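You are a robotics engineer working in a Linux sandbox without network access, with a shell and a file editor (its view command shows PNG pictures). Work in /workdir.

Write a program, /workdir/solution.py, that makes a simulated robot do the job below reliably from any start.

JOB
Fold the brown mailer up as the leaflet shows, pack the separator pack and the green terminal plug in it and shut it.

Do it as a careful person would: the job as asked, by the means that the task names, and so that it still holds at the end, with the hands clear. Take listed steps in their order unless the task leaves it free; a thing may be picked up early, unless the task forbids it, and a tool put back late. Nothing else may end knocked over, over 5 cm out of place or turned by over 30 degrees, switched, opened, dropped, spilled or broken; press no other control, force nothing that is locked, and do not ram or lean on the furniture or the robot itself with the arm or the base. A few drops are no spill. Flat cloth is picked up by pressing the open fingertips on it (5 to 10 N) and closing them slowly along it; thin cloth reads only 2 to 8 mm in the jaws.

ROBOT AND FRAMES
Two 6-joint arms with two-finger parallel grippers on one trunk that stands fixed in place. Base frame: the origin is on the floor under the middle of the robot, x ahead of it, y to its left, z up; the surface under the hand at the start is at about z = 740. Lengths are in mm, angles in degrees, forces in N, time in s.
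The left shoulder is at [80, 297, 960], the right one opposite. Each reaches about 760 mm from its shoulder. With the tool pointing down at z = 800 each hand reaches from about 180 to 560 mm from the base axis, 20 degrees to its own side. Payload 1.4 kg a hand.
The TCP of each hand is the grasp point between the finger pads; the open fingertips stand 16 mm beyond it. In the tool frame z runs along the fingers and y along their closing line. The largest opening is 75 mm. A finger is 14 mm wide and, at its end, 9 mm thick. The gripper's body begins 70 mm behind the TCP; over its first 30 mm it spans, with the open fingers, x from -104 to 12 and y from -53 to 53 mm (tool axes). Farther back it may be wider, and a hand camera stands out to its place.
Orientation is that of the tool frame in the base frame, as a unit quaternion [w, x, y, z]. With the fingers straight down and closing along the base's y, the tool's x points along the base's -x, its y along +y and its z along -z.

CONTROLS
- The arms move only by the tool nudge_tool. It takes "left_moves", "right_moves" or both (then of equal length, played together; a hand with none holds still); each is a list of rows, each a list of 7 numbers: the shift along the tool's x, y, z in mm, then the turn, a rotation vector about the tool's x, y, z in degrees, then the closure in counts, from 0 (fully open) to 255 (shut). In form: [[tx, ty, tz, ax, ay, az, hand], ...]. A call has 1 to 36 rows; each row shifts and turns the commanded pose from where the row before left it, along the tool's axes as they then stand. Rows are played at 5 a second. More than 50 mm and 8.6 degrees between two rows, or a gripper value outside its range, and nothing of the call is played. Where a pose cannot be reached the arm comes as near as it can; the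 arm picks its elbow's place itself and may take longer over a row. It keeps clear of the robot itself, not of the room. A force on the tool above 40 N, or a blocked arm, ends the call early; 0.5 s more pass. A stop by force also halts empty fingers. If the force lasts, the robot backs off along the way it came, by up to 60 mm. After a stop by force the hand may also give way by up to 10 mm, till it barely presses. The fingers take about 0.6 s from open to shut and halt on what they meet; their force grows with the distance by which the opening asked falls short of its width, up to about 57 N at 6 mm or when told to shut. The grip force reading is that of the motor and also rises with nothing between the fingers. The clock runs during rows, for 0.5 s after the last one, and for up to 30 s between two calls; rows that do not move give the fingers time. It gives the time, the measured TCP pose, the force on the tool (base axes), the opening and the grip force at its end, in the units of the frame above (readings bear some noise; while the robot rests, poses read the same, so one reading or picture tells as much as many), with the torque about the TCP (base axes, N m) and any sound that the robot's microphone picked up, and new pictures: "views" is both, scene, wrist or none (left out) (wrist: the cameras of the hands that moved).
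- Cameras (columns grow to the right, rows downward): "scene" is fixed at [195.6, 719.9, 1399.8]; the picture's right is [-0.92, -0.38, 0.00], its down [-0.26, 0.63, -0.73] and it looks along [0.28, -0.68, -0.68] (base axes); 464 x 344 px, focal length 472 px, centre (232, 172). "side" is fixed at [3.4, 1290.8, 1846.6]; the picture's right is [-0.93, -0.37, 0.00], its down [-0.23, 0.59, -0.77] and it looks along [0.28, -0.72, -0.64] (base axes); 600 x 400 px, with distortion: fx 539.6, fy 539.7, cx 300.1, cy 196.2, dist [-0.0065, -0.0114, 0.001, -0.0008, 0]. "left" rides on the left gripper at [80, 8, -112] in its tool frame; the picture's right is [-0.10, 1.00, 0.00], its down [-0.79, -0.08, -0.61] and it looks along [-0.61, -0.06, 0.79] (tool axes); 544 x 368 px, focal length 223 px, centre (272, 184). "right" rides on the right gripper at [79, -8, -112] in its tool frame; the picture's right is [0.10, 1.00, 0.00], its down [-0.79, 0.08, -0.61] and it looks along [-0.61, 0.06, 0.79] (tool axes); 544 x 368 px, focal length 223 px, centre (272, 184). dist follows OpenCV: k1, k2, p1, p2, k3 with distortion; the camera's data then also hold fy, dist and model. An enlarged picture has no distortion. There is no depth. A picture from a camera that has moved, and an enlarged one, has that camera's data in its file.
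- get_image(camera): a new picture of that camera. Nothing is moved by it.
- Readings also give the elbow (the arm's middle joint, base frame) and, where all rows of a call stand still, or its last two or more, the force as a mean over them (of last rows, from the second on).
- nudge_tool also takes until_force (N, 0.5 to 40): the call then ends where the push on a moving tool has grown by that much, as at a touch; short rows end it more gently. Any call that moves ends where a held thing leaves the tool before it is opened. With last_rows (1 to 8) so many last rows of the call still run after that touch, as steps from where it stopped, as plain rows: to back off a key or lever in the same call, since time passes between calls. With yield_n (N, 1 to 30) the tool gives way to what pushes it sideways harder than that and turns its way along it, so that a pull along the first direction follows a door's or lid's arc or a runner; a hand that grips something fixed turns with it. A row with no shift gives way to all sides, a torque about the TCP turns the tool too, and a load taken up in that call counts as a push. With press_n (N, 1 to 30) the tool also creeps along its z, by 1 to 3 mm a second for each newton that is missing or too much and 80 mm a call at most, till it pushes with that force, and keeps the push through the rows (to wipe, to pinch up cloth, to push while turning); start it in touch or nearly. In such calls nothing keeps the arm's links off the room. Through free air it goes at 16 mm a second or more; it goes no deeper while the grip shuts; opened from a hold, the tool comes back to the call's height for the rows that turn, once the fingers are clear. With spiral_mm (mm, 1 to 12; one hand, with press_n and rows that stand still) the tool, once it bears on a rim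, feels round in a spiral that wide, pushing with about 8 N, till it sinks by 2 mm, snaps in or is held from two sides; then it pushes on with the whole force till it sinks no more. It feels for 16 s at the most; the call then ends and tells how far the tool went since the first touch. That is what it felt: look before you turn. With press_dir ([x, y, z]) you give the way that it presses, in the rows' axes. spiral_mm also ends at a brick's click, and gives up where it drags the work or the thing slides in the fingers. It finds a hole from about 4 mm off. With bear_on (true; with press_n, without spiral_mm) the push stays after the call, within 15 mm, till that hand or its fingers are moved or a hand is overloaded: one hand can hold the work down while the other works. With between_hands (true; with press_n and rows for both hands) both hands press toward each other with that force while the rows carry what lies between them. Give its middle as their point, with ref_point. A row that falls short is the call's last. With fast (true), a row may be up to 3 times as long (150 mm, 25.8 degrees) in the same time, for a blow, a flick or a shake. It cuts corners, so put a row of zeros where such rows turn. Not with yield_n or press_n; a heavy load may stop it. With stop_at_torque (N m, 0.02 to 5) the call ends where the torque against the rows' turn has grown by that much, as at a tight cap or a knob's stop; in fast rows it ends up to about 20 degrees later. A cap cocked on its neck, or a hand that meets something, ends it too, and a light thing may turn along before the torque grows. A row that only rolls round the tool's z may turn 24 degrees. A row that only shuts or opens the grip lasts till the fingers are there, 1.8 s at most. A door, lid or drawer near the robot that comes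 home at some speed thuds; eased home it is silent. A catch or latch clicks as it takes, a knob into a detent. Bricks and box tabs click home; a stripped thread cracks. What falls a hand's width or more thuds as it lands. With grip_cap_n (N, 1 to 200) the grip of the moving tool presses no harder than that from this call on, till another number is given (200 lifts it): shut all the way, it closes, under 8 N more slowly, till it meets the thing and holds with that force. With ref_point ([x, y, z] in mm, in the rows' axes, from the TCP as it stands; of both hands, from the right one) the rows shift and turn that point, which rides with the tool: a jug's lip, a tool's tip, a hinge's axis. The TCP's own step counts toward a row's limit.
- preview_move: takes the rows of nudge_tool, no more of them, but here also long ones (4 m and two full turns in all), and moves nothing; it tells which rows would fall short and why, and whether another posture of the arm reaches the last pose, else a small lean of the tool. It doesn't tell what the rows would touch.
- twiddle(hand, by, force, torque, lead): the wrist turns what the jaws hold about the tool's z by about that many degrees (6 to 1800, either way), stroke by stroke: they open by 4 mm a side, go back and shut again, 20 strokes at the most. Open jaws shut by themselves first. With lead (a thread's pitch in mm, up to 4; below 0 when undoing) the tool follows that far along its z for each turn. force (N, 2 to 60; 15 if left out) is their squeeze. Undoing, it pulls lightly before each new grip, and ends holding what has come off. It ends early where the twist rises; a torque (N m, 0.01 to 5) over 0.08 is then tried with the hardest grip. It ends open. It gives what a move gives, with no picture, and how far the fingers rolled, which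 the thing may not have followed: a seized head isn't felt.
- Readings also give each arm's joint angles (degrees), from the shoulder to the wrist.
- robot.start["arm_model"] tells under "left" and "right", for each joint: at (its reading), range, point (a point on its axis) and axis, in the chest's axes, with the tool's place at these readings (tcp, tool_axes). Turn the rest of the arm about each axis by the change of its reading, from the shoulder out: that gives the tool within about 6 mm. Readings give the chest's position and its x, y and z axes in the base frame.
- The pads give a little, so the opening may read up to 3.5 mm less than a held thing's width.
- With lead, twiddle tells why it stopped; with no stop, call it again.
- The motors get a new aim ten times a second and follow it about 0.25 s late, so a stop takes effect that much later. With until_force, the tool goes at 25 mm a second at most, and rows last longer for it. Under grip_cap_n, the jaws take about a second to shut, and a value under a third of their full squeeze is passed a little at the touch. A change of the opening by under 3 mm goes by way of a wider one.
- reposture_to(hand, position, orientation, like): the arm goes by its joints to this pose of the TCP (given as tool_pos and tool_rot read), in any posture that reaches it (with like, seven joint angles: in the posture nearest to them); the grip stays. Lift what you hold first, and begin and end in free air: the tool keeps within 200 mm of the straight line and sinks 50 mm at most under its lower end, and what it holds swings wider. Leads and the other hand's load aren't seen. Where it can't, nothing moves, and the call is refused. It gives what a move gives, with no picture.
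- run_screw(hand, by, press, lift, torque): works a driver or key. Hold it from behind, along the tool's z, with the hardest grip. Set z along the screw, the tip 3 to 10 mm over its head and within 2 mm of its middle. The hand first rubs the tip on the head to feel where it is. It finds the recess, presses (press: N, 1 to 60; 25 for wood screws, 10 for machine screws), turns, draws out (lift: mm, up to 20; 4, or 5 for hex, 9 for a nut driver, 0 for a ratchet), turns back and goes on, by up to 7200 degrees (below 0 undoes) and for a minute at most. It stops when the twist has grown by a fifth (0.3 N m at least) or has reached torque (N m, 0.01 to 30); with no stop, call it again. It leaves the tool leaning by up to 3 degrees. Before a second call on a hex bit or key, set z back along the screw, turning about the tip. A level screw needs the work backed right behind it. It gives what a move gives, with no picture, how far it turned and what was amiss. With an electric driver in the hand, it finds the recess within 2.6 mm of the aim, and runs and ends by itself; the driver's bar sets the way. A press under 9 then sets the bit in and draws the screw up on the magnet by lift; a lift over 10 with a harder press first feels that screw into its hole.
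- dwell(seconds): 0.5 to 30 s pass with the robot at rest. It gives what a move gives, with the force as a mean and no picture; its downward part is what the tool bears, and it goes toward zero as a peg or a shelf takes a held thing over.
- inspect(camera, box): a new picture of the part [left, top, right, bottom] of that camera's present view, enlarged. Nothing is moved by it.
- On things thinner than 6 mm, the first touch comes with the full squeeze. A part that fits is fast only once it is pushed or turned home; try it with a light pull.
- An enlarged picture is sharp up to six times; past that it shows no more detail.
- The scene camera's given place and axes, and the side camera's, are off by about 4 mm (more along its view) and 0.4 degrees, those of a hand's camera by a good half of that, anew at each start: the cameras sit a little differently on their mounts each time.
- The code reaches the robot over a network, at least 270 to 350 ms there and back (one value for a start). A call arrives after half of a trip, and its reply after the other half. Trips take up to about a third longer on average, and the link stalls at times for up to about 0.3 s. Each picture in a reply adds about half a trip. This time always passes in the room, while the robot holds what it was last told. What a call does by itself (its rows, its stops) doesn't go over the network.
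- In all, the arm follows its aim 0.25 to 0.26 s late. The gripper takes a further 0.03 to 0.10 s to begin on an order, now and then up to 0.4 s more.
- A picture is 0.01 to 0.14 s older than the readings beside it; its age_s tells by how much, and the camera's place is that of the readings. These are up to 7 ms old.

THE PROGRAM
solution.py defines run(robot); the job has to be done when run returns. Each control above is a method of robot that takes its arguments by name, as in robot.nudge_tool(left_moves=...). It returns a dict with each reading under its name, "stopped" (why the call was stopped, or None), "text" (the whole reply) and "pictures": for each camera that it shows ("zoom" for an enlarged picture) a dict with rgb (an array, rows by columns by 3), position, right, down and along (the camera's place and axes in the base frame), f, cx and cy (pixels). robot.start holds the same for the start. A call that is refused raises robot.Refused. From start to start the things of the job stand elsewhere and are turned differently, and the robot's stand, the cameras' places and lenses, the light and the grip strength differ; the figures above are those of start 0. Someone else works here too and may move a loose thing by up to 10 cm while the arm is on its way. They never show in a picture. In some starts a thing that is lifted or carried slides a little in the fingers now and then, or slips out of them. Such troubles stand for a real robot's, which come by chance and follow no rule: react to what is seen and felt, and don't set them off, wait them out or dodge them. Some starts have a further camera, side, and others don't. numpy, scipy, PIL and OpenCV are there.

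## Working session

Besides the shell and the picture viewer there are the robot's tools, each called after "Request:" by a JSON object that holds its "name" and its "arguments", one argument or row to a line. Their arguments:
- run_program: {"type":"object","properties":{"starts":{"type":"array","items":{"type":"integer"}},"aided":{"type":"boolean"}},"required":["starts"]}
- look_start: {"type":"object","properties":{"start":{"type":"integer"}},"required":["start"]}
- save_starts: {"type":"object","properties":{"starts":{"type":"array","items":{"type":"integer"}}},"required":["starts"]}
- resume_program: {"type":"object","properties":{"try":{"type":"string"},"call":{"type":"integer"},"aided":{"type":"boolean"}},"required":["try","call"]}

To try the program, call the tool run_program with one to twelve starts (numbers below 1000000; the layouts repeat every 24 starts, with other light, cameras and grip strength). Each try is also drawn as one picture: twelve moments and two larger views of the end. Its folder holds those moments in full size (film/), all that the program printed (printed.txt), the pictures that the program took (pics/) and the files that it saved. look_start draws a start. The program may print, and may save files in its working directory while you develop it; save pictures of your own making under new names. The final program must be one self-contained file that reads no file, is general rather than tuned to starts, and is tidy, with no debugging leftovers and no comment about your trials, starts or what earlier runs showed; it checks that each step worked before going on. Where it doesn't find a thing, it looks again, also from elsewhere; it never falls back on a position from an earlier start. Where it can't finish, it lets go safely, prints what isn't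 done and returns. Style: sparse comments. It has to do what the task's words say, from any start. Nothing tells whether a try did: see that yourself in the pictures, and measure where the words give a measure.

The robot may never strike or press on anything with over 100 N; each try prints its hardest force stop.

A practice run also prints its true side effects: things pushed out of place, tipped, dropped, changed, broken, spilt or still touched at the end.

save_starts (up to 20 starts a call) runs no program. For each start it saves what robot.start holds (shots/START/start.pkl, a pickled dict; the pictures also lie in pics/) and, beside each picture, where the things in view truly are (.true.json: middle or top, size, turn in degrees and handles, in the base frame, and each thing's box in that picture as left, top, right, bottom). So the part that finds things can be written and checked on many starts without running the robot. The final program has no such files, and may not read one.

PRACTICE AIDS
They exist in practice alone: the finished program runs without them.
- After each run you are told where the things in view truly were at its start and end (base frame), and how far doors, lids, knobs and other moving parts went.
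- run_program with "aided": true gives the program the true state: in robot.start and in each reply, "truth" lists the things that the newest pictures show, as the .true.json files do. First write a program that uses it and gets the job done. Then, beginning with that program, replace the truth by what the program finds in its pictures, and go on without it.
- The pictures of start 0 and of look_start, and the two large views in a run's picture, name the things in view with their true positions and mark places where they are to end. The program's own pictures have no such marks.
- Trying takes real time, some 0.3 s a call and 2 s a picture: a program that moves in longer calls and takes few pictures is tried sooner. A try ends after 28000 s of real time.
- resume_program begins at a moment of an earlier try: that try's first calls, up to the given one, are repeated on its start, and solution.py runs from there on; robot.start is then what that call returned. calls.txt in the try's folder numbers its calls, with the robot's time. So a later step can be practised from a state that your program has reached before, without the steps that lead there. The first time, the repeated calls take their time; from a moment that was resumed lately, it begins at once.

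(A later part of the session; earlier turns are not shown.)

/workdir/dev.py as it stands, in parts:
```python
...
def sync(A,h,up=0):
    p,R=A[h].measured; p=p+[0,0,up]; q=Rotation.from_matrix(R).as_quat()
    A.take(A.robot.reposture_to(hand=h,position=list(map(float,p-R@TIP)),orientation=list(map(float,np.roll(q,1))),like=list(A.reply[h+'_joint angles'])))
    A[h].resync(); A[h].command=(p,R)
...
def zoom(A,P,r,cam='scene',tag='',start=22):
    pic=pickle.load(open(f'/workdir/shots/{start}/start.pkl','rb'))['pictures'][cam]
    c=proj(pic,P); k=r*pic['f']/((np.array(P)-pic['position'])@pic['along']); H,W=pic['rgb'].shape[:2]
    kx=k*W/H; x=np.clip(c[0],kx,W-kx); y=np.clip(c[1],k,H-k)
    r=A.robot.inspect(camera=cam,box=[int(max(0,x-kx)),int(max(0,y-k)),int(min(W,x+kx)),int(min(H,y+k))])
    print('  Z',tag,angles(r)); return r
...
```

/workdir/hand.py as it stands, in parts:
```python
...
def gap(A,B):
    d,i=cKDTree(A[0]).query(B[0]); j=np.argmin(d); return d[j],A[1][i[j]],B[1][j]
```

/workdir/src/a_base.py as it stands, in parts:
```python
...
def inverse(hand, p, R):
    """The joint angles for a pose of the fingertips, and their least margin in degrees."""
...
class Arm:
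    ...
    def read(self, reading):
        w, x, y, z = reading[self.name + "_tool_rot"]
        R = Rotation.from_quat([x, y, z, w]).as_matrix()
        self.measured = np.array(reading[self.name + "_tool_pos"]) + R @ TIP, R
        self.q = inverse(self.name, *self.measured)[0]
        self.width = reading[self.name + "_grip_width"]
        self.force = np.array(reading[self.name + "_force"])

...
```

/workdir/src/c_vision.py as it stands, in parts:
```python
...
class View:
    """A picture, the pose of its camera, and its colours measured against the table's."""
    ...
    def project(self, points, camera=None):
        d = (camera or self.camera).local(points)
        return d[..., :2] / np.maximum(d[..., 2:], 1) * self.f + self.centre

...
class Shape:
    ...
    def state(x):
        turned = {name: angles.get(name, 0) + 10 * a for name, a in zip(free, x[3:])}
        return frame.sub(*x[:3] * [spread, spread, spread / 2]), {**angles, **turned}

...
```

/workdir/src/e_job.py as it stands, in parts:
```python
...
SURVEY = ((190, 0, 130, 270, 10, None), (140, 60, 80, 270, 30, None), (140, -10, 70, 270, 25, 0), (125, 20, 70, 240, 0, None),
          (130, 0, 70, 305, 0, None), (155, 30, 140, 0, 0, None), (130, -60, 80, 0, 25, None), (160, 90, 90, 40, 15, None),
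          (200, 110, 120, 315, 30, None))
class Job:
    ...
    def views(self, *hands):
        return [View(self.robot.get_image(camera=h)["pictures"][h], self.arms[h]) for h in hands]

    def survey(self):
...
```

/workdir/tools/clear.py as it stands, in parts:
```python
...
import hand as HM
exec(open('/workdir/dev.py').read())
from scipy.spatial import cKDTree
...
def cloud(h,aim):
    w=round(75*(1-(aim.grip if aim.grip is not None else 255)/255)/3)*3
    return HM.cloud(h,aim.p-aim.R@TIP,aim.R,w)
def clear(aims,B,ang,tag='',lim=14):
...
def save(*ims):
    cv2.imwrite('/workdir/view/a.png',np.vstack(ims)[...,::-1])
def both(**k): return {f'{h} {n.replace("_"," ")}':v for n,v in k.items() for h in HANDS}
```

Request:
{"name": "run_program", "arguments": {
  "starts": [22,46,12,36],
  "aided": true
}}

```text
start 22: the program crashed; ended at 29 s after 28 calls; force stops 0; side effects: none; picture: runs/040_start22/film.png
truly, at the start (base frame, mm): brown mailer middle [365.0, -53.0, 741.0], turned -98.0 degrees; separator pack middle [488.0, 231.0, 749.0], turned 111.0 degrees; brown mailer inside top [369.0, -54.0, 742.0], turned -98.0 degrees; green terminal plug middle [605.0, -225.0, 749.0], turned -74.0 degrees; brown mailer left front ear middle [298.0, 64.0, 741.0], turned to -0.0 degrees (shut 90.0, open 0.0); brown mailer left wall top middle [385.0, 94.0, 741.0], turned to 0.0 degrees (shut 90.0, open 0.0); brown mailer left outer wall middle [381.0, 62.0, 741.0], turned to -0.0 degrees (shut 90.0, open 0.0); brown mailer left inner wall middle [389.0, 125.0, 741.0], turned to 0.0 degrees (shut 90.0, open 0.0); brown mailer front wall middle [283.0, -42.0, 741.0], turned to 0.0 degrees (shut 90.0, open 0.0); brown mailer left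 back ear middle [461.0, 42.0, 741.0], turned to 0.0 degrees (shut 90.0, open 0.0); brown mailer back wall middle [448.0, -64.0, 741.0], turned to -0.0 degrees (shut 90.0, open 0.0); brown mailer left lid wing middle [544.0, 23.0, 741.0], turned to 0.0 degrees (shut 90.0, open 0.0); brown mailer right front ear middle [269.0, -148.0, 741.0], turned to -0.0 degrees (shut 90.0, open 0.0); brown mailer right outer wall middle [349.0, -168.0, 741.0], turned to -0.0 degrees (shut 90.0, open 0.0); brown mailer lid middle [529.0, -76.0, 741.0], turned to -0.0 degrees (shut 90.0, open 0.0); brown mailer right inner wall middle [340.0, -231.0, 741.0], turned to 0.0 degrees (shut 90.0, open 0.0)
truly, at the end (base frame, mm): brown mailer middle [365.0, -53.0, 741.0], turned -98.0 degrees; separator pack middle [488.0, 231.0, 749.0], turned 111.0 degrees; brown mailer inside top [369.0, -54.0, 742.0], turned -98.0 degrees; green terminal plug middle [605.0, -225.0, 749.0], turned -74.0 degrees; brown mailer left front ear middle [298.0, 64.0, 741.0], turned to -0.0 degrees (shut 90.0, open 0.0); brown mailer right wall top middle [345.0, -200.0, 741.0], turned to 0.0 degrees (shut 90.0, open 0.0); brown mailer right front ear middle [269.0, -148.0, 741.0], turned to -0.0 degrees (shut 90.0, open 0.0); brown mailer right inner wall middle [340.0, -231.0, 741.0], turned to 0.0 degrees (shut 90.0, open 0.0); brown mailer right outer wall middle [349.0, -168.0, 741.0], turned to -0.0 degrees (shut 90.0, open 0.0); brown mailer left outer wall middle [381.0, 62.0, 741.0], turned to -0.0 degrees (shut 90.0, open 0.0); brown mailer left wall top middle [385.0, 94.0, 741.0], turned to 0.0 degrees (shut 90.0, open 0.0); brown mailer left inner wall middle [389.0, 125.0, 741.0], turned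 to 0.0 degrees (shut 90.0, open 0.0); brown mailer front wall middle [283.0, -42.0, 741.0], turned to 0.0 degrees (shut 90.0, open 0.0); brown mailer right back ear middle [431.0, -170.0, 741.0], turned to 0.0 degrees (shut 90.0, open 0.0); brown mailer left back ear middle [461.0, 42.0, 741.0], turned to 0.0 degrees (shut 90.0, open 0.0); brown mailer back wall middle [448.0, -64.0, 741.0], turned to -0.0 degrees (shut 90.0, open 0.0)
truly, parts that move: brown mailer left front ear turns from 90 (shut) to 0 (open) degrees: -0 at the start, -0 to -0 on the way, -0 at the end; brown mailer left wall top turns from 90 (shut) to 0 (open) degrees: 0 at the start, 0 to 0 on the way, 0 at the end; brown mailer left outer wall turns from 90 (shut) to 0 (open) degrees: -0 at the start, -0 to -0 on the way, -0 at the end; brown mailer left inner wall turns from 90 (shut) to 0 (open) degrees: 0 at the start, 0 to 0 on the way, 0 at the end; brown mailer front wall turns from 90 (shut) to 0 (open) degrees: 0 at the start, 0 to 0 on the way, 0 at the end; brown mailer left back ear turns from 90 (shut) to 0 (open) degrees: 0 at the start, 0 to 0 on the way, 0 at the end; brown mailer back wall turns from 90 (shut) to 0 (open) degrees: -0 at the start, -0 to -0 on the way, -0 at the end; brown mailer left lid wing turns from 90 (shut) to 0 (open) degrees: 0 at the start, 0 to 0 on the way, 0 at the end
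Traceback (most recent call last):
  File "solution.py", line 4, in run
    n=J.survey(); M=Map(J.box,robot.start); print(n,J.box.origin-M.T.origin,wrap(azimuth(J.box.R[:,0])-azimuth(M.T.R[:,0])))
  File "/workdir/src/e_job.py", line 23, in survey
    self.arms.move({h: [Aim(stand.side(h)(x, y, z), stand.side(h).tool(*attitude), OPEN)] for h in HANDS},
    ~~~~~~~~~~~~~~^^^^^^^^^^^^^^^^^^^^^^^^^^^^^^^^^^^^^^^^^^^^^^^^^^^^^^^^^^^^^^^^^^^^^^^^^^^^^^^^^^^^^^^^
  File "/workdir/src/a_base.py", line 287, in move
    plans = {h: self[h].commands(s) for h, s in steps.items()}
                ~~~~~~~~~~~~~~~~^^^
  File "/workdir/src/a_base.py", line 217, in commands
    raise Trouble(f"the {self.name} hand cannot reach {aim.p.round()}")
<run_path>.Trouble: the right hand cannot reach [ 440. -214.  830.]

start 46: the program crashed; ended at 31 s after 28 calls; force stops 0; side effects: none; picture: runs/040_start46/film.png
truly, at the start (base frame, mm): brown mailer middle [365.0, -53.0, 741.0], turned -98.0 degrees; separator pack middle [488.0, 231.0, 749.0], turned 111.0 degrees; brown mailer inside top [369.0, -54.0, 742.0], turned -98.0 degrees; green terminal plug middle [605.0, -225.0, 749.0], turned -74.0 degrees; brown mailer left inner wall middle [389.0, 125.0, 741.0], turned to 0.0 degrees (shut 90.0, open 0.0); brown mailer left wall top middle [385.0, 94.0, 741.0], turned to 0.0 degrees (shut 90.0, open 0.0); brown mailer left outer wall middle [381.0, 62.0, 741.0], turned to -0.0 degrees (shut 90.0, open 0.0); brown mailer left front ear middle [298.0, 64.0, 741.0], turned to -0.0 degrees (shut 90.0, open 0.0); brown mailer left back ear middle [461.0, 42.0, 741.0], turned to 0.0 degrees (shut 90.0, open 0.0); brown mailer front wall middle [283.0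, -42.0, 741.0], turned to 0.0 degrees (shut 90.0, open 0.0); brown mailer left lid wing middle [544.0, 23.0, 741.0], turned to 0.0 degrees (shut 90.0, open 0.0); brown mailer back wall middle [448.0, -64.0, 741.0], turned to -0.0 degrees (shut 90.0, open 0.0); brown mailer lid middle [529.0, -76.0, 741.0], turned to -0.0 degrees (shut 90.0, open 0.0); brown mailer right inner wall middle [340.0, -231.0, 741.0], turned to 0.0 degrees (shut 90.0, open 0.0); brown mailer right front ear middle [269.0, -148.0, 741.0], turned to -0.0 degrees (shut 90.0, open 0.0); brown mailer right outer wall middle [349.0, -168.0, 741.0], turned to -0.0 degrees (shut 90.0, open 0.0)
truly, at the end (base frame, mm): brown mailer middle [365.0, -53.0, 741.0], turned -98.0 degrees; separator pack middle [488.0, 231.0, 749.0], turned 111.0 degrees; brown mailer inside top [369.0, -54.0, 742.0], turned -98.0 degrees; green terminal plug middle [605.0, -225.0, 749.0], turned -74.0 degrees; brown mailer left front ear middle [298.0, 64.0, 741.0], turned to -0.0 degrees (shut 90.0, open 0.0); brown mailer right wall top middle [345.0, -200.0, 741.0], turned to 0.0 degrees (shut 90.0, open 0.0); brown mailer right inner wall middle [340.0, -231.0, 741.0], turned to 0.0 degrees (shut 90.0, open 0.0); brown mailer right front ear middle [269.0, -148.0, 741.0], turned to -0.0 degrees (shut 90.0, open 0.0); brown mailer right outer wall middle [349.0, -168.0, 741.0], turned to -0.0 degrees (shut 90.0, open 0.0); brown mailer left outer wall middle [381.0, 62.0, 741.0], turned to -0.0 degrees (shut 90.0, open 0.0); brown mailer left wall top middle [385.0, 94.0, 741.0], turned to 0.0 degrees (shut 90.0, open 0.0); brown mailer left inner wall middle [389.0, 125.0, 741.0], turned to 0.0 degrees (shut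 90.0, open 0.0); brown mailer front wall middle [283.0, -42.0, 741.0], turned to 0.0 degrees (shut 90.0, open 0.0); brown mailer right back ear middle [431.0, -170.0, 741.0], turned to 0.0 degrees (shut 90.0, open 0.0); brown mailer left back ear middle [461.0, 42.0, 741.0], turned to 0.0 degrees (shut 90.0, open 0.0); brown mailer back wall middle [448.0, -64.0, 741.0], turned to -0.0 degrees (shut 90.0, open 0.0)
truly, parts that move: brown mailer left inner wall turns from 90 (shut) to 0 (open) degrees: 0 at the start, 0 to 0 on the way, 0 at the end; brown mailer left wall top turns from 90 (shut) to 0 (open) degrees: 0 at the start, 0 to 0 on the way, 0 at the end; brown mailer left outer wall turns from 90 (shut) to 0 (open) degrees: -0 at the start, -0 to -0 on the way, -0 at the end; brown mailer left front ear turns from 90 (shut) to 0 (open) degrees: -0 at the start, -0 to -0 on the way, -0 at the end; brown mailer left back ear turns from 90 (shut) to 0 (open) degrees: 0 at the start, 0 to 0 on the way, 0 at the end; brown mailer front wall turns from 90 (shut) to 0 (open) degrees: 0 at the start, 0 to 0 on the way, 0 at the end; brown mailer left lid wing turns from 90 (shut) to 0 (open) degrees: 0 at the start, 0 to 0 on the way, 0 at the end; brown mailer back wall turns from 90 (shut) to 0 (open) degrees: -0 at the start, -0 to -0 on the way, -0 at the end
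Traceback (most recent call last):
  File "solution.py", line 4, in run
    n=J.survey(); M=Map(J.box,robot.start); print(n,J.box.origin-M.T.origin,wrap(azimuth(J.box.R[:,0])-azimuth(M.T.R[:,0])))
  File "/workdir/src/e_job.py", line 23, in survey
    self.arms.move({h: [Aim(stand.side(h)(x, y, z), stand.side(h).tool(*attitude), OPEN)] for h in HANDS},
    ~~~~~~~~~~~~~~^^^^^^^^^^^^^^^^^^^^^^^^^^^^^^^^^^^^^^^^^^^^^^^^^^^^^^^^^^^^^^^^^^^^^^^^^^^^^^^^^^^^^^^^
  File "/workdir/src/a_base.py", line 287, in move
    plans = {h: self[h].commands(s) for h, s in steps.items()}
                ~~~~~~~~~~~~~~~~^^^
  File "/workdir/src/a_base.py", line 217, in commands
    raise Trouble(f"the {self.name} hand cannot reach {aim.p.round()}")
<run_path>.Trouble: the right hand cannot reach [ 440. -220.  830.]

start 12: the program crashed; ended at 31 s after 28 calls; force stops 0; side effects: none; picture: runs/040_start12/film.png
truly, at the start (base frame, mm): brown mailer middle [404.0, -66.0, 741.0], turned -88.0 degrees; separator pack middle [494.0, 114.0, 749.0], turned -82.0 degrees; brown mailer inside top [408.0, -66.0, 742.0], turned -88.0 degrees; green terminal plug middle [329.0, -353.0, 749.0], turned 175.0 degrees; brown mailer right front ear middle [325.0, -175.0, 741.0], turned to -0.0 degrees (shut 90.0, open 0.0); brown mailer right wall top middle [408.0, -214.0, 741.0], turned to -0.0 degrees (shut 90.0, open 0.0); brown mailer right inner wall middle [409.0, -246.0, 741.0], turned to 0.0 degrees (shut 90.0, open 0.0); brown mailer right outer wall middle [407.0, -182.0, 741.0], turned to -0.0 degrees (shut 90.0, open 0.0); brown mailer front wall middle [321.0, -68.0, 741.0], turned to 0.0 degrees (shut 90.0, open 0.0); brown mailer right back ear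 middle [489.0, -171.0, 741.0], turned to 0.0 degrees (shut 90.0, open 0.0); brown mailer back wall middle [488.0, -64.0, 741.0], turned to 0.0 degrees (shut 90.0, open 0.0); brown mailer right lid wing middle [574.0, -161.0, 741.0], turned to 0.0 degrees (shut 90.0, open 0.0); brown mailer left front ear middle [319.0, 39.0, 741.0], turned to -0.0 degrees (shut 90.0, open 0.0); brown mailer left outer wall middle [401.0, 50.0, 741.0], turned to -0.0 degrees (shut 90.0, open 0.0); brown mailer lid middle [570.0, -62.0, 741.0], turned to -0.0 degrees (shut 90.0, open 0.0); brown mailer left back ear middle [483.0, 43.0, 741.0], turned to 0.0 degrees (shut 90.0, open 0.0)
truly, at the end (base frame, mm): brown mailer middle [404.0, -66.0, 741.0], turned -88.0 degrees; separator pack middle [494.0, 114.0, 749.0], turned -82.0 degrees; brown mailer inside top [408.0, -66.0, 742.0], turned -88.0 degrees; green terminal plug middle [329.0, -353.0, 749.0], turned 175.0 degrees; brown mailer right front ear middle [325.0, -175.0, 741.0], turned to -0.0 degrees (shut 90.0, open 0.0); brown mailer left front ear middle [319.0, 39.0, 741.0], turned to -0.0 degrees (shut 90.0, open 0.0); brown mailer left wall top middle [400.0, 82.0, 741.0], turned to -0.0 degrees (shut 90.0, open 0.0); brown mailer left outer wall middle [401.0, 50.0, 741.0], turned to -0.0 degrees (shut 90.0, open 0.0); brown mailer right outer wall middle [407.0, -182.0, 741.0], turned to -0.0 degrees (shut 90.0, open 0.0); brown mailer right wall top middle [408.0, -214.0, 741.0], turned to -0.0 degrees (shut 90.0, open 0.0); brown mailer left inner wall middle [399.0, 114.0, 741.0], turned to 0.0 degrees (shut 90.0, open 0.0); brown mailer front wall middle [321.0, -68.0, 741.0], turned to 0.0 degrees (shut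 90.0, open 0.0); brown mailer right inner wall middle [409.0, -246.0, 741.0], turned to 0.0 degrees (shut 90.0, open 0.0); brown mailer left back ear middle [483.0, 43.0, 741.0], turned to 0.0 degrees (shut 90.0, open 0.0); brown mailer right back ear middle [489.0, -171.0, 741.0], turned to 0.0 degrees (shut 90.0, open 0.0); brown mailer back wall middle [488.0, -64.0, 741.0], turned to 0.0 degrees (shut 90.0, open 0.0)
truly, parts that move: brown mailer right front ear turns from 90 (shut) to 0 (open) degrees: -0 at the start, -0 to -0 on the way, -0 at the end; brown mailer right wall top turns from 90 (shut) to 0 (open) degrees: -0 at the start, -0 to -0 on the way, -0 at the end; brown mailer right inner wall turns from 90 (shut) to 0 (open) degrees: 0 at the start, 0 to 0 on the way, 0 at the end; brown mailer right outer wall turns from 90 (shut) to 0 (open) degrees: -0 at the start, -0 to -0 on the way, -0 at the end; brown mailer front wall turns from 90 (shut) to 0 (open) degrees: 0 at the start, 0 to 0 on the way, 0 at the end; brown mailer right back ear turns from 90 (shut) to 0 (open) degrees: 0 at the start, 0 to 0 on the way, 0 at the end; brown mailer back wall turns from 90 (shut) to 0 (open) degrees: 0 at the start, 0 to 0 on the way, 0 at the end; brown mailer right lid wing turns from 90 (shut) to 0 (open) degrees: 0 at the start, 0 to 0 on the way, 0 at the end
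Traceback (most recent call last):
  File "solution.py", line 4, in run
    n=J.survey(); M=Map(J.box,robot.start); print(n,J.box.origin-M.T.origin,wrap(azimuth(J.box.R[:,0])-azimuth(M.T.R[:,0])))
  File "/workdir/src/e_job.py", line 23, in survey
    self.arms.move({h: [Aim(stand.side(h)(x, y, z), stand.side(h).tool(*attitude), OPEN)] for h in HANDS},
    ~~~~~~~~~~~~~~^^^^^^^^^^^^^^^^^^^^^^^^^^^^^^^^^^^^^^^^^^^^^^^^^^^^^^^^^^^^^^^^^^^^^^^^^^^^^^^^^^^^^^^^
  File "/workdir/src/a_base.py", line 287, in move
    plans = {h: self[h].commands(s) for h, s in steps.items()}
                ~~~~~~~~~~~~~~~~^^^
  File "/workdir/src/a_base.py", line 217, in commands
    raise Trouble(f"the {self.name} hand cannot reach {aim.p.round()}")
<run_path>.Trouble: the right hand cannot reach [ 440. -220.  830.]

start 36: the program crashed; ended at 32 s after 28 calls; force stops 0; side effects: none; picture: runs/040_start36/film.png
truly, at the start (base frame, mm): brown mailer middle [404.0, -66.0, 741.0], turned -88.0 degrees; separator pack middle [494.0, 114.0, 749.0], turned -82.0 degrees; brown mailer inside top [408.0, -66.0, 742.0], turned -88.0 degrees; green terminal plug middle [329.0, -353.0, 749.0], turned 175.0 degrees; brown mailer right front ear middle [325.0, -175.0, 741.0], turned to -0.0 degrees (shut 90.0, open 0.0); brown mailer right outer wall middle [407.0, -182.0, 741.0], turned to -0.0 degrees (shut 90.0, open 0.0); brown mailer right wall top middle [408.0, -214.0, 741.0], turned to -0.0 degrees (shut 90.0, open 0.0); brown mailer right inner wall middle [409.0, -246.0, 741.0], turned to 0.0 degrees (shut 90.0, open 0.0); brown mailer front wall middle [321.0, -68.0, 741.0], turned to 0.0 degrees (shut 90.0, open 0.0); brown mailer right back ear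 middle [489.0, -171.0, 741.0], turned to 0.0 degrees (shut 90.0, open 0.0); brown mailer back wall middle [488.0, -64.0, 741.0], turned to 0.0 degrees (shut 90.0, open 0.0); brown mailer left front ear middle [319.0, 39.0, 741.0], turned to -0.0 degrees (shut 90.0, open 0.0); brown mailer right lid wing middle [574.0, -161.0, 741.0], turned to 0.0 degrees (shut 90.0, open 0.0); brown mailer left outer wall middle [401.0, 50.0, 741.0], turned to -0.0 degrees (shut 90.0, open 0.0); brown mailer lid middle [570.0, -62.0, 741.0], turned to -0.0 degrees (shut 90.0, open 0.0); brown mailer left back ear middle [483.0, 43.0, 741.0], turned to 0.0 degrees (shut 90.0, open 0.0)
truly, at the end (base frame, mm): brown mailer middle [404.0, -66.0, 741.0], turned -88.0 degrees; separator pack middle [494.0, 114.0, 749.0], turned -82.0 degrees; brown mailer inside top [408.0, -66.0, 742.0], turned -88.0 degrees; green terminal plug middle [329.0, -353.0, 749.0], turned 175.0 degrees; brown mailer right front ear middle [325.0, -175.0, 741.0], turned to -0.0 degrees (shut 90.0, open 0.0); brown mailer left front ear middle [319.0, 39.0, 741.0], turned to -0.0 degrees (shut 90.0, open 0.0); brown mailer left wall top middle [400.0, 82.0, 741.0], turned to -0.0 degrees (shut 90.0, open 0.0); brown mailer left outer wall middle [401.0, 50.0, 741.0], turned to -0.0 degrees (shut 90.0, open 0.0); brown mailer right outer wall middle [407.0, -182.0, 741.0], turned to -0.0 degrees (shut 90.0, open 0.0); brown mailer right wall top middle [408.0, -214.0, 741.0], turned to -0.0 degrees (shut 90.0, open 0.0); brown mailer left inner wall middle [399.0, 114.0, 741.0], turned to 0.0 degrees (shut 90.0, open 0.0); brown mailer front wall middle [321.0, -68.0, 741.0], turned to 0.0 degrees (shut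 90.0, open 0.0); brown mailer right inner wall middle [409.0, -246.0, 741.0], turned to 0.0 degrees (shut 90.0, open 0.0); brown mailer left back ear middle [483.0, 43.0, 741.0], turned to 0.0 degrees (shut 90.0, open 0.0); brown mailer right back ear middle [489.0, -171.0, 741.0], turned to 0.0 degrees (shut 90.0, open 0.0); brown mailer back wall middle [488.0, -64.0, 741.0], turned to 0.0 degrees (shut 90.0, open 0.0)
truly, parts that move: brown mailer right front ear turns from 90 (shut) to 0 (open) degrees: -0 at the start, -0 to -0 on the way, -0 at the end; brown mailer right outer wall turns from 90 (shut) to 0 (open) degrees: -0 at the start, -0 to -0 on the way, -0 at the end; brown mailer right wall top turns from 90 (shut) to 0 (open) degrees: -0 at the start, -0 to -0 on the way, -0 at the end; brown mailer right inner wall turns from 90 (shut) to 0 (open) degrees: 0 at the start, 0 to 0 on the way, 0 at the end; brown mailer front wall turns from 90 (shut) to 0 (open) degrees: 0 at the start, 0 to 0 on the way, 0 at the end; brown mailer right back ear turns from 90 (shut) to 0 (open) degrees: 0 at the start, 0 to 0 on the way, 0 at the end; brown mailer back wall turns from 90 (shut) to 0 (open) degrees: 0 at the start, 0 to 0 on the way, 0 at the end; brown mailer left front ear turns from 90 (shut) to 0 (open) degrees: -0 at the start, -0 to -0 on the way, -0 at the end
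Traceback (most recent call last):
  File "solution.py", line 4, in run
    n=J.survey(); M=Map(J.box,robot.start); print(n,J.box.origin-M.T.origin,wrap(azimuth(J.box.R[:,0])-azimuth(M.T.R[:,0])))
  File "/workdir/src/e_job.py", line 23, in survey
    self.arms.move({h: [Aim(stand.side(h)(x, y, z), stand.side(h).tool(*attitude), OPEN)] for h in HANDS},
    ~~~~~~~~~~~~~~^^^^^^^^^^^^^^^^^^^^^^^^^^^^^^^^^^^^^^^^^^^^^^^^^^^^^^^^^^^^^^^^^^^^^^^^^^^^^^^^^^^^^^^^
  File "/workdir/src/a_base.py", line 287, in move
    plans = {h: self[h].commands(s) for h, s in steps.items()}
                ~~~~~~~~~~~~~~~~^^^
  File "/workdir/src/a_base.py", line 217, in commands
    raise Trouble(f"the {self.name} hand cannot reach {aim.p.round()}")
<run_path>.Trouble: the right hand cannot reach [ 440. -220.  830.]
```

```bash
cd /workdir && cat > tools/dry.py <<'EOF'
exec(open('/workdir/tools/clear.py').read())
class Dry:
    """kinematic stand-in: follows commands exactly; reports bar / hand-hand / table closeness"""
    class Refused(Exception): pass
    def __init__(s,start=22,verbose=True):
        s.start=pickle.load(open(f'/workdir/shots/{start}/start.pkl','rb')); s.state={}; s.t=0; s.verbose=verbose; s.hook=None; s.n=0; s.min_width=0
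        for h in HANDS: a=Arm(h,s.start); s.state[h]=[a.measured[0]-a.measured[1]@TIP,a.measured[1],0]
    def reply(s):
        r={'stopped':None,'text':'','pictures':{},'time_s':s.t}
        for h,(p,R,g) in s.state.items():
            r[h+'_tool_pos']=p; r[h+'_tool_rot']=np.roll(Rotation.from_matrix(R).as_quat(),1); r[h+'_grip_width']=max(75*(1-g/255),s.min_width); r[h+'_force']=[0,0,0]; r[h+'_joint angles']=[0]*7
        return r
    def preview_move(s,**k): s.t+=.35; return {'text':''}
    def dwell(s,seconds): s.t+=seconds; return s.reply()
    def nudge_tool(s,**k):
        n=max(len(k.get(h+'_moves',[])) for h in HANDS); s.t+=n*.2+.85; bad={}; s.n+=1
        for i in range(n):
            for h in HANDS:
                if h+'_moves' in k:
                    r=k[h+'_moves'][i]; p,R,_=s.state[h]; s.state[h]=[p+R@r[:3],R@rot(r[3:6]),r[6]]
            if i%3==0 or i==n-1:
                aims={h:Aim(p+R@TIP,R,g) for h,(p,R,g) in s.state.items()}; C={h:cloud(h,a) for h,a in aims.items()}
                for h,(X,L) in C.items():
                    low=X[:,2]<872
                    if low.any() and X[low,0].min()<180: bad[h[0]+'BAR']=min(bad.get(h[0]+'BAR',999),X[low,0].min())
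                    nt=~np.char.startswith(L,'f0')
                    if X[nt,2].min()<748: bad[h[0]+'table']=min(bad.get(h[0]+'table',999),X[nt,2].min()-740)
                    m=inverse(h,aims[h].p,aims[h].R)[1]
                    if m<8: bad[h[0]+'margin']=min(bad.get(h[0]+'margin',99),m)
                    if s.hook: s.hook(h,X,L,bad)
                if np.linalg.norm(aims['left'].p-aims['right'].p)<330:
                    g=HM.gap((C['left'][0][::3],C['left'][1][::3]),(C['right'][0][::3],C['right'][1][::3]))
                    if g[0]<30: key=f'gap {g[1]}-{g[2]}'; bad[key]=min(bad.get(key,99),g[0])
        if bad and s.verbose:
            import traceback; st=[f'{f.name}:{f.lineno}' for f in traceback.extract_stack()[:-1] if f.name not in('play','move','go','g','<module>')]
            print('DRY',st[-2:],{k:round(v) for k,v in bad.items()})
        return s.reply()
EOF
sed -i 's/(160, 90, 90, 40, 15, None)/(160, 60, 90, 40, 10, 0)/' src/e_job.py
cat > /tmp/t.py <<'EOF'
exec(open('/workdir/tools/dry.py').read())
Job.views=lambda s,*h:[]
calibrate=lambda *a:(None,None)
fb=find_blank; find_blank=lambda v: fb(v) if v else (None,)
for i in (0,3,5,7,9,13,14,22):
    D=Dry(i); J=Job(D)
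    try: J.survey(); print(i,D.t)
    except Trouble as e: print(i,e)
EOF
python3 /tmp/t.py
```

```text
0 the left hand cannot reach [410. 240. 830.]
DRY ['survey:23'] {'rmargin': 2}
DRY ['survey:23'] {'rmargin': 5}
3 29.400000000000006
DRY ['survey:23'] {'rmargin': 8}
5 28.200000000000006
7 28.000000000000007
DRY ['survey:23'] {'lmargin': 2}
DRY ['survey:23'] {'lmargin': 5}
9 28.600000000000005
13 the left hand cannot reach [410. 240. 830.]
14 the left hand cannot reach [410. 240. 830.]
DRY ['survey:23'] {'rmargin': 3}
DRY ['survey:23'] {'rmargin': 6}
22 29.000000000000007
```

```bash
cd /workdir && sed -i 's/(160, 60, 90, 40, 10, 0)/(155, 60, 90, 22, 10, 0)/' src/e_job.py && python3 /tmp/t.py
```

```text
0 28.0
3 28.400000000000002
5 27.200000000000003
7 27.000000000000004
9 27.6
13 27.8
14 28.8
22 28.000000000000004
```

Request:
{"name": "run_program", "arguments": {
  "starts": [22,46,12],
  "aided": true
}}

```text
start 22: the program crashed; ended at 600 s after 349 calls; force stops 1, the hardest at 40 N; side effects: spares box left inner is still touched; picture: runs/041_start22/film.png
truly, at the start (base frame, mm): brown mailer middle [365.0, -53.0, 741.0], turned -98.0 degrees; separator pack middle [488.0, 231.0, 749.0], turned 111.0 degrees; brown mailer inside top [369.0, -54.0, 742.0], turned -98.0 degrees; green terminal plug middle [605.0, -225.0, 749.0], turned -74.0 degrees; brown mailer left front ear middle [298.0, 64.0, 741.0], turned to -0.0 degrees (shut 90.0, open 0.0); brown mailer left wall top middle [385.0, 94.0, 741.0], turned to 0.0 degrees (shut 90.0, open 0.0); brown mailer left outer wall middle [381.0, 62.0, 741.0], turned to -0.0 degrees (shut 90.0, open 0.0); brown mailer left inner wall middle [389.0, 125.0, 741.0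], turned to 0.0 degrees (shut 90.0, open 0.0); brown mailer front wall middle [283.0, -42.0, 741.0], turned to 0.0 degrees (shut 90.0, open 0.0); brown mailer left back ear middle [461.0, 42.0, 741.0], turned to 0.0 degrees (shut 90.0, open 0.0); brown mailer back wall middle [448.0, -64.0, 741.0], turned to -0.0 degrees (shut 90.0, open 0.0); brown mailer left lid wing middle [544.0, 23.0, 741.0], turned to 0.0 degrees (shut 90.0, open 0.0); brown mailer right front ear middle [269.0, -148.0, 741.0], turned to -0.0 degrees (shut 90.0, open 0.0); brown mailer right outer wall middle [349.0, -168.0, 741.0], turned to -0.0 degrees (shut 90.0, open 0.0); brown mailer lid middle [529.0, -76.0, 741.0], turned to -0.0 degrees (shut 90.0, open 0.0); brown mailer right inner wall middle [340.0, -231.0, 741.0], turned to 0.0 degrees (shut 90.0, open 0.0)
truly, at the end (base frame, mm): brown mailer middle [433.0, 42.0, 741.0], turned -122.0 degrees; separator pack middle [509.0, 253.0, 763.0], turned 163.0 degrees; brown mailer inside top [437.0, 40.0, 742.0], turned -122.0 degrees; green terminal plug middle [605.0, -225.0, 749.0], turned -74.0 degrees; brown mailer left inner wall middle [529.0, 195.0, 741.0], turned to 1.0 degrees (shut 90.0, open 0.0); brown mailer left wall top middle [512.0, 168.0, 741.0], turned to -0.9 degrees (shut 90.0, open 0.0); brown mailer left outer wall middle [495.0, 141.0, 741.0], turned to -0.1 degrees (shut 90.0, open 0.0); brown mailer right wall top middle [354.0, -83.0, 741.0], turned to 0.1 degrees (shut 90.0, open 0.0); brown mailer right inner wall middle [338.0, -110.0, 741.0], turned to 0.3 degrees (shut 90.0, open 0.0); brown mailer right outer wall middle [372.0, -56.0, 741.0], turned to 0.0 degrees (shut 90.0, open 0.0); brown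 mailer left front ear middle [421.0, 177.0, 741.0], turned to -0.0 degrees (shut 90.0, open 0.0); brown mailer right back ear middle [446.0, -92.0, 741.0], turned to 0.2 degrees (shut 90.0, open 0.0); brown mailer left back ear middle [559.0, 90.0, 741.0], turned to 0.1 degrees (shut 90.0, open 0.0); brown mailer right front ear middle [307.0, -5.0, 741.0], turned to 0.1 degrees (shut 90.0, open 0.0); brown mailer right lid wing middle [522.0, -131.0, 741.0], turned to 0.2 degrees (shut 90.0, open 0.0); brown mailer back wall middle [504.0, -2.0, 741.0], turned to -0.1 degrees (shut 90.0, open 0.0)
truly, parts that move: brown mailer left front ear turns from 90 (shut) to 0 (open) degrees: -0 at the start, -0 to -0 on the way, -0 at the end; brown mailer left wall top turns from 90 (shut) to 0 (open) degrees: 0 at the start, -1 to 6.4 on the way, -0.9 at the end; brown mailer left outer wall turns from 90 (shut) to 0 (open) degrees: -0 at the start, -0.2 to -0 on the way, -0.1 at the end; brown mailer left inner wall turns from 90 (shut) to 0 (open) degrees: 0 at the start, -1.1 to 12.9 on the way, 1 at the end; brown mailer front wall turns from 90 (shut) to 0 (open) degrees: 0 at the start, 0 to 0.2 on the way, 0.1 at the end; brown mailer left back ear turns from 90 (shut) to 0 (open) degrees: 0 at the start, 0 to 0.1 on the way, 0.1 at the end; brown mailer back wall turns from 90 (shut) to 0 (open) degrees: -0 at the start, -0.2 to -0 on the way, -0.1 at the end; brown mailer left lid wing turns from 90 (shut) to 0 (open) degrees: 0 at the start, 0 to 0.1 on the way, 0.1 at the end
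{'left': 9, 'right': 9} [-10.8  -4.8   0. ] -0.9035381306076715
[ 1.1  0.8 -0.3  0.2 -0.9 -2.   0.  -0.1  0.2  0.2 -0.  -0.  -1.6  0.  -0.2 -0.1 -0.6  0.1] [-0.6 -1.4 -0.9  0.   0.1  0.1]
[-0.8  0.2 -0.5  3.   0.3  2.2  0.  -0.   0.3  0.3  0.1 -0.  -0.8 -0.2 -0.  -0.3 -0.6  0.2] [-1.9  0.2  1.3  0.1  0.1  0. ]
Traceback (most recent call last):
  File "solution.py", line 16, in run
    A.go(h,*aims,check=False); a=truth(A.reply)[name]['now']+truth(A.reply)[h+' wall top']['now']; w2=A[h].width
    ~~~~^^^^^^^^^^^^^^^^^^^^^
  File "/workdir/src/a_base.py", line 293, in go
    self.move({hand: aims}, **options)
    ~~~~~~~~~^^^^^^^^^^^^^^^^^^^^^^^^^
  File "/workdir/src/a_base.py", line 288, in move
    self.play({h: plan[0] for h, plan in plans.items()}, {h: [a.grip for a in s] for h, s in steps.items()}, **options)
    ~~~~~~~~~^^^^^^^^^^^^^^^^^^^^^^^^^^^^^^^^^^^^^^^^^^^^^^^^^^^^^^^^^^^^^^^^^^^^^^^^^^^^^^^^^^^^^^^^^^^^^^^^^^^^^^^^^^
  File "/workdir/src/a_base.py", line 275, in play
    raise Trouble(self.reply["stopped"])
<run_path>.Trouble: stopped in row 4 (left hand): the force on the tool passed its limit at 40 N (the readings are from after the stop); the commanded pose is now the measured one

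start 46: the program crashed; ended at 231 s after 137 calls; force stops 1, the hardest at 40 N; side effects: spares box left side is still touched; picture: runs/041_start46/film.png
truly, at the start (base frame, mm): brown mailer middle [365.0, -53.0, 741.0], turned -98.0 degrees; separator pack middle [488.0, 231.0, 749.0], turned 111.0 degrees; brown mailer inside top [369.0, -54.0, 742.0], turned -98.0 degrees; green terminal plug middle [605.0, -225.0, 749.0], turned -74.0 degrees; brown mailer left inner wall middle [389.0, 125.0, 741.0], turned to 0.0 degrees (shut 90.0, open 0.0); brown mailer left wall top middle [385.0, 94.0, 741.0], turned to 0.0 degrees (shut 90.0, open 0.0); brown mailer left outer wall middle [381.0, 62.0, 741.0], turned to -0.0 degrees (shut 90.0, open 0.0); brown mailer left front ear middle [298.0, 64.0, 741.0], turned to -0.0 degrees (shut 90.0, open 0.0); brown mailer left back ear middle [461.0, 42.0, 741.0], turned to 0.0 degrees (shut 90.0, open 0.0); brown mailer front wall middle [283.0, -42.0, 741.0], turned to 0.0 degrees (shut 90.0, open 0.0); brown mailer left lid wing middle [544.0, 23.0, 741.0], turned to 0.0 degrees (shut 90.0, open 0.0); brown mailer back wall middle [448.0, -64.0, 741.0], turned to -0.0 degrees (shut 90.0, open 0.0); brown mailer lid middle [529.0, -76.0, 741.0], turned to -0.0 degrees (shut 90.0, open 0.0); brown mailer right inner wall middle [340.0, -231.0, 741.0], turned to 0.0 degrees (shut 90.0, open 0.0); brown mailer right front ear middle [269.0, -148.0, 741.0], turned to -0.0 degrees (shut 90.0, open 0.0); brown mailer right outer wall middle [349.0, -168.0, 741.0], turned to -0.0 degrees (shut 90.0, open 0.0)
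truly, at the end (base frame, mm): brown mailer middle [375.0, 27.0, 741.0], turned -97.0 degrees; separator pack middle [488.0, 231.0, 749.0], turned 111.0 degrees; brown mailer inside top [379.0, 26.0, 742.0], turned -97.0 degrees; green terminal plug middle [605.0, -225.0, 749.0], turned -74.0 degrees; brown mailer left inner wall middle [398.0, 205.0, 741.0], turned to -0.8 degrees (shut 90.0, open 0.0); brown mailer left wall top middle [394.0, 174.0, 741.0], turned to 1.2 degrees (shut 90.0, open 0.0); brown mailer left outer wall middle [390.0, 142.0, 741.0], turned to -0.1 degrees (shut 90.0, open 0.0); brown mailer right inner wall middle [352.0, -152.0, 741.0], turned to 0.1 degrees (shut 90.0, open 0.0); brown mailer right wall top middle [356.0, -120.0, 741.0], turned to -0.1 degrees (shut 90.0, open 0.0); brown mailer right outer wall middle [360.0, -88.0, 741.0], turned to 0.0 degrees (shut 90.0, open 0.0); brown mailer left front ear middle [308.0, 143.0, 741.0], turned to 0.1 degrees (shut 90.0, open 0.0); brown mailer right back ear middle [442.0, -90.0, 741.0], turned to 0.0 degrees (shut 90.0, open 0.0); brown mailer left back ear middle [470.0, 122.0, 741.0], turned to 0.2 degrees (shut 90.0, open 0.0); brown mailer right front ear middle [280.0, -69.0, 741.0], turned to 0.0 degrees (shut 90.0, open 0.0); brown mailer right lid wing middle [528.0, -94.0, 741.0], turned to 0.0 degrees (shut 90.0, open 0.0); brown mailer front wall middle [293.0, 37.0, 741.0], turned to 0.1 degrees (shut 90.0, open 0.0)
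truly, parts that move: brown mailer left inner wall turns from 90 (shut) to 0 (open) degrees: 0 at the start, -1.1 to 6.9 on the way, -0.8 at the end; brown mailer left wall top turns from 90 (shut) to 0 (open) degrees: 0 at the start, 0 to 6.3 on the way, 1.2 at the end; brown mailer left outer wall turns from 90 (shut) to 0 (open) degrees: -0 at the start, -0.2 to 0.1 on the way, -0.1 at the end; brown mailer left front ear turns from 90 (shut) to 0 (open) degrees: -0 at the start, -0 to 0.1 on the way, 0.1 at the end; brown mailer left back ear turns from 90 (shut) to 0 (open) degrees: 0 at the start, 0 to 0.2 on the way, 0.2 at the end; brown mailer front wall turns from 90 (shut) to 0 (open) degrees: 0 at the start, 0 to 0.1 on the way, 0.1 at the end; brown mailer left lid wing turns from 90 (shut) to 0 (open) degrees: 0 at the start, 0 to 0.2 on the way, 0.2 at the end; brown mailer back wall turns from 90 (shut) to 0 (open) degrees: -0 at the start, -0 to -0 on the way, -0 at the end
{'left': 9, 'right': 9} [-11.   -4.7   0. ] -0.8670298566019028
[ 1.   0.5 -0.4  0.4 -0.9 -2.   0.  -0.1  0.2  0.1  0.2  0.  -1.4  0.  -0.2 -0.2 -0.5  0.2] [ 0.6  3.  -1.   0.  -0.1 -0.1]
[-0.9 -0.2  0.1  2.7  0.2  2.1  0.   0.   0.2  0.4  0.3 -0.1 -0.9 -0.7 -0.1 -0.  -0.3  0.2] [-2.5  0.8  3.1  0.  -0.3 -0. ]
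Traceback (most recent call last):
  File "solution.py", line 14, in run
    A.go(h,S.aim(1,72,SHUT,press,share),wait=5,grip_cap_n=float(cap),check=False); w=S.width=A[h].width; aims=[]
    ~~~~^^^^^^^^^^^^^^^^^^^^^^^^^^^^^^^^^^^^^^^^^^^^^^^^^^^^^^^^^^^^^^^^^^^^^^^^^
  File "/workdir/src/a_base.py", line 293, in go
    self.move({hand: aims}, **options)
    ~~~~~~~~~^^^^^^^^^^^^^^^^^^^^^^^^^
  File "/workdir/src/a_base.py", line 288, in move
    self.play({h: plan[0] for h, plan in plans.items()}, {h: [a.grip for a in s] for h, s in steps.items()}, **options)
    ~~~~~~~~~^^^^^^^^^^^^^^^^^^^^^^^^^^^^^^^^^^^^^^^^^^^^^^^^^^^^^^^^^^^^^^^^^^^^^^^^^^^^^^^^^^^^^^^^^^^^^^^^^^^^^^^^^^
  File "/workdir/src/a_base.py", line 275, in play
    raise Trouble(self.reply["stopped"])
<run_path>.Trouble: stopped in row 2 (left hand): the force on the tool passed its limit at 40 N (the readings are from after the stop); the commanded pose is now the measured one

start 12: the program ran to its end; ended at 663 s after 372 calls; force stops 0; side effects: none; picture: runs/041_start12/film.png
truly, at the start (base frame, mm): brown mailer middle [404.0, -66.0, 741.0], turned -88.0 degrees; separator pack middle [494.0, 114.0, 749.0], turned -82.0 degrees; brown mailer inside top [408.0, -66.0, 742.0], turned -88.0 degrees; green terminal plug middle [329.0, -353.0, 749.0], turned 175.0 degrees; brown mailer right front ear middle [325.0, -175.0, 741.0], turned to -0.0 degrees (shut 90.0, open 0.0); brown mailer right wall top middle [408.0, -214.0, 741.0], turned to -0.0 degrees (shut 90.0, open 0.0); brown mailer right inner wall middle [409.0, -246.0, 741.0], turned to 0.0 degrees (shut 90.0, open 0.0); brown mailer right outer wall middle [407.0, -182.0, 741.0], turned to -0.0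 degrees (shut 90.0, open 0.0); brown mailer front wall middle [321.0, -68.0, 741.0], turned to 0.0 degrees (shut 90.0, open 0.0); brown mailer right back ear middle [489.0, -171.0, 741.0], turned to 0.0 degrees (shut 90.0, open 0.0); brown mailer back wall middle [488.0, -64.0, 741.0], turned to 0.0 degrees (shut 90.0, open 0.0); brown mailer right lid wing middle [574.0, -161.0, 741.0], turned to 0.0 degrees (shut 90.0, open 0.0); brown mailer left front ear middle [319.0, 39.0, 741.0], turned to -0.0 degrees (shut 90.0, open 0.0); brown mailer left outer wall middle [401.0, 50.0, 741.0], turned to -0.0 degrees (shut 90.0, open 0.0); brown mailer lid middle [570.0, -62.0, 741.0], turned to -0.0 degrees (shut 90.0, open 0.0); brown mailer left back ear middle [483.0, 43.0, 741.0], turned to 0.0 degrees (shut 90.0, open 0.0)
truly, at the end (base frame, mm): brown mailer middle [412.0, -84.0, 741.0], turned -91.0 degrees; separator pack middle [500.0, 136.0, 749.0], turned -90.0 degrees; brown mailer inside top [416.0, -84.0, 742.0], turned -91.0 degrees; green terminal plug middle [329.0, -353.0, 749.0], turned 175.0 degrees; brown mailer right inner wall middle [408.0, -264.0, 742.0], turned to 0.0 degrees (shut 90.0, open 0.0); brown mailer left inner wall middle [416.0, 96.0, 742.0], turned to 0.1 degrees (shut 90.0, open 0.0); brown mailer right wall top middle [409.0, -232.0, 741.0], turned to 1.3 degrees (shut 90.0, open 0.0); brown mailer left wall top middle [415.0, 64.0, 741.0], turned to 1.2 degrees (shut 90.0, open 0.0); brown mailer right outer wall middle [409.0, -200.0, 741.0], turned to -0.0 degrees (shut 90.0, open 0.0); brown mailer left outer wall middle [414.0, 32.0, 741.0], turned to -0.0 degrees (shut 90.0, open 0.0); brown mailer right front ear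 middle [328.0, -189.0, 741.0], turned to 0.1 degrees (shut 90.0, open 0.0); brown mailer left front ear middle [332.0, 25.0, 741.0], turned to 0.0 degrees (shut 90.0, open 0.0); brown mailer left back ear middle [496.0, 21.0, 741.0], turned to 0.3 degrees (shut 90.0, open 0.0); brown mailer right back ear middle [491.0, -192.0, 741.0], turned to 0.1 degrees (shut 90.0, open 0.0); brown mailer left lid wing middle [581.0, 12.0, 741.0], turned to 0.0 degrees (shut 90.0, open 0.0); brown mailer right lid wing middle [577.0, -187.0, 741.0], turned to 0.0 degrees (shut 90.0, open 0.0)
truly, parts that move: brown mailer right front ear turns from 90 (shut) to 0 (open) degrees: -0 at the start, -0 to 0.1 on the way, 0.1 at the end; brown mailer right wall top turns from 90 (shut) to 0 (open) degrees: -0 at the start, -0.5 to 7.1 on the way, 1.3 at the end; brown mailer right inner wall turns from 90 (shut) to 0 (open) degrees: 0 at the start, -0.3 to 14.2 on the way, 0 at the end; brown mailer right outer wall turns from 90 (shut) to 0 (open) degrees: -0 at the start, -0.2 to 0.1 on the way, -0 at the end; brown mailer front wall turns from 90 (shut) to 0 (open) degrees: 0 at the start, 0 to 0.1 on the way, 0.1 at the end; brown mailer right back ear turns from 90 (shut) to 0 (open) degrees: 0 at the start, 0 to 0.1 on the way, 0.1 at the end; brown mailer back wall turns from 90 (shut) to 0 (open) degrees: 0 at the start, 0 to 0 on the way, -0 at the end; brown mailer right lid wing turns from 90 (shut) to 0 (open) degrees: 0 at the start, 0 to 0 on the way, 0 at the end
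{'left': 9, 'right': 9} [12.8 -4.6  0. ] -1.4556556076858556
[ 0.8  0.3 -0.7 -4.  -1.2 -2.   0.  -0.   0.1 -0.1  0.1 -0.1 -1.5 -0.2 -0.2 -0.3 -0.6  0.1] [-1.1 -1.3 -0.  -0.1 -0.1  0.1]
[-1.3  0.  -0.7 -2.1 -1.1  0.1  0.  -0.   0.2  0.   0.  -0.  -0.9  0.1 -0.2 -0.4 -0.4  0.1] [-0.1  2.  -0.3  0.1  0.1 -0.1]
([412, -84, 741], -91, 0)
```

```bash
cd /workdir && python3 -c "
import pickle,numpy as np
np.set_printoptions(precision=1,suppress=True,linewidth=200)
L=pickle.load(open('runs/041_start12/flick.pkl','rb'))
L=L[np.lexsort((L[:,2],L[:,1]))]
for r in L: print(' '.join(f'{v:g}' for v in r[:6]),'|',r[6:])
"
```

```text
1 0 3 26 0.15 2 | [ 0.2 73.  11.5 69.8]
0 0 5 8 0.15 5.5 | [ 1.  67.   0.5 56.9]
0 0 5 26 0.15 2 | [ 0.1 72.6 10.6 66.5]
1 0 5 8 0.65 5.5 | [ 0.2 67.2 13.5 63.7]
1 0 5 16 0.65 2 | [-0.1 70.4 12.3 69.8]
1 0 5 16 0.65 2 | [ 0.1 67.8 13.4 66. ]
0 0 5 26 0.65 2 | [-0.1 69.8 11.6 68.7]
0 0 8 8 0.65 5.5 | [ 0.1 55.9  0.  39. ]
0 0 16 16 0.15 5.5 | [ 0.5 64.6 13.8 61.6]
0 10 3 16 0.15 2 | [-0.2 72.6  2.4 52.3]
1 10 3 8 0.4 2 | [ 0.  67.3 13.4 66.9]
0 10 3 8 0.65 2 | [-0.1 67.  12.6 61.2]
1 10 3 8 0.65 5.5 | [ 0.  67.3 13.  67.2]
1 10 3 16 0.65 2 | [ 0.2 69.4  1.4 44.8]
0 10 5 16 0.4 5.5 | [ 0.4 68.6  1.9 55.5]
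1 10 5 8 0.4 5.5 | [ 0.3 67.4 13.7 67.3]
0 10 5 8 0.65 2 | [-0.1 63.7  1.6 46.8]
0 10 8 26 0.15 5.5 | [ 0.6 73.1  2.3 55.4]
0 10 8 16 0.65 5.5 | [ 0.5 65.8 13.1 65.3]
0 10 16 26 0.4 2 | [ 0.  68.6 12.3 67.7]
1 10 16 16 0.15 5.5 | [ 0.  67.  13.2 63.5]
0 10 16 26 0.15 5.5 | [-0.  68.7 12.3 68. ]
1 10 16 16 0.4 5.5 | [ 0.4 64.4 14.3 59.8]
0 10 16 26 0.4 5.5 | [ 0.3 68.8 12.2 67.7]
1 20 3 16 0.65 2 | [-0.  69.  13.4 68.6]
1 20 5 26 0.4 2 | [ 0.2 72.6 10.8 68.8]
1 20 5 8 0.15 5.5 | [-0.1 67.1  0.6 50.9]
1 20 5 8 0.15 2 | [-0.  64.6  1.5 42.8]
1 20 5 8 0.15 2 | [ 0.1 67.   0.8 53.9]
0 20 8 8 0.15 2 | [ 0.4 61.2 13.7 55.4]
0 20 8 8 0.65 2 | [ 0.  62.5 13.3 59.4]
0 20 8 8 0.15 2 | [ 0.5 60.6 13.7 52.4]
1 20 16 8 0.65 2 | [-0.  61.1  0.1 40.7]
0 20 16 26 0.65 5.5 | [-0.1 66.2 12.7 65.1]
1 20 16 8 0.4 2 | [ 0.1 61.4 15.6 45.8]
0 20 16 8 0.15 2 | [ 0.  58.5 15.1 44. ]
1 20 16 26 0.4 5.5 | [ 0.1 67.8 13.4 66.7]
1 20 16 26 0.15 5.5 | [ 0.1 68.7 13.2 68. ]
0 20 16 16 0.15 2 | [ 0.7 66.6 13.4 61.6]
1 20 16 26 0.4 5.5 | [ 0.  67.4 13.4 67. ]
0 30 3 26 0.65 5.5 | [ 0.1 72.7  2.  44.7]
1 30 3 8 0.4 2 | [ 0.4 67.  14.1 66.7]
1 30 3 16 0.65 2 | [ 0.2 72.6  1.5 55.3]
1 30 3 8 0.15 2 | [ 0.  64.6 13.  64.5]
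1 30 3 16 0.4 5.5 | [ 0.1 72.1  1.6 54.8]
1 30 3 8 0.4 5.5 | [-0.3 65.  13.1 64.6]
0 30 5 26 0.4 5.5 | [ 0.4 73.1  2.3 45.2]
0 30 5 26 0.65 5.5 | [ 0.6 73.   2.4 53.4]
0 30 8 8 0.15 5.5 | [ 0.  61.7 13.3 61.4]
1 30 8 8 0.65 2 | [ 0.5 63.5 13.5 60.2]
0 30 8 16 0.65 5.5 | [ 0.1 68.6 12.7 64. ]
1 30 8 16 0.65 5.5 | [-0.  68.7 14.2 66.9]
0 30 16 16 0.65 5.5 | [ 0.1 65.4 14.4 62.2]
1 30 16 8 0.4 2 | [ 0.  62.2 14.9 50.6]
0 30 16 8 0.65 2 | [ 0.1 61.3 14.8 47.7]
0 30 16 26 0.15 2 | [ 0.1 64.7 13.5 63.8]
```

```bash
cd /workdir
cat > /tmp/t.py <<'EOF'
exec(open('/workdir/dev.py').read())
import json
ims=[]
for i in range(24):
    st=pickle.load(open(f'/workdir/shots/{i}/start.pkl','rb'))
    y,x=np.meshgrid(np.arange(520,-520,-4),np.arange(900,100,-4)); G=np.dstack([x,y,np.full(x.shape,740.)])
    cams=[c for c in ('side','scene') if c in st['pictures']]; p=dict(st['pictures'][cams[0]]); v=View(p); px=v.project(G).astype(np.float32)
    im=cv2.remap(p['rgb'],px[...,0],px[...,1],cv2.INTER_AREA)
    for X in (600,650,700): cv2.line(im,(0,(900-X)//4),(259,(900-X)//4),(255,0,0),1)
    for Y in (0,): cv2.line(im,((520-Y)//4,0),((520-Y)//4,199),(0,0,255),1)
    cv2.putText(im,str(i),(3,14),0,.5,(0,0,255),2); ims.append(im)
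cv2.imwrite('/workdir/view/a.png',np.vstack([np.hstack(ims[i:i+6]) for i in range(0,24,6)])[...,::-1])
EOF
python3 /tmp/t.py
```

```text
(no output)
```

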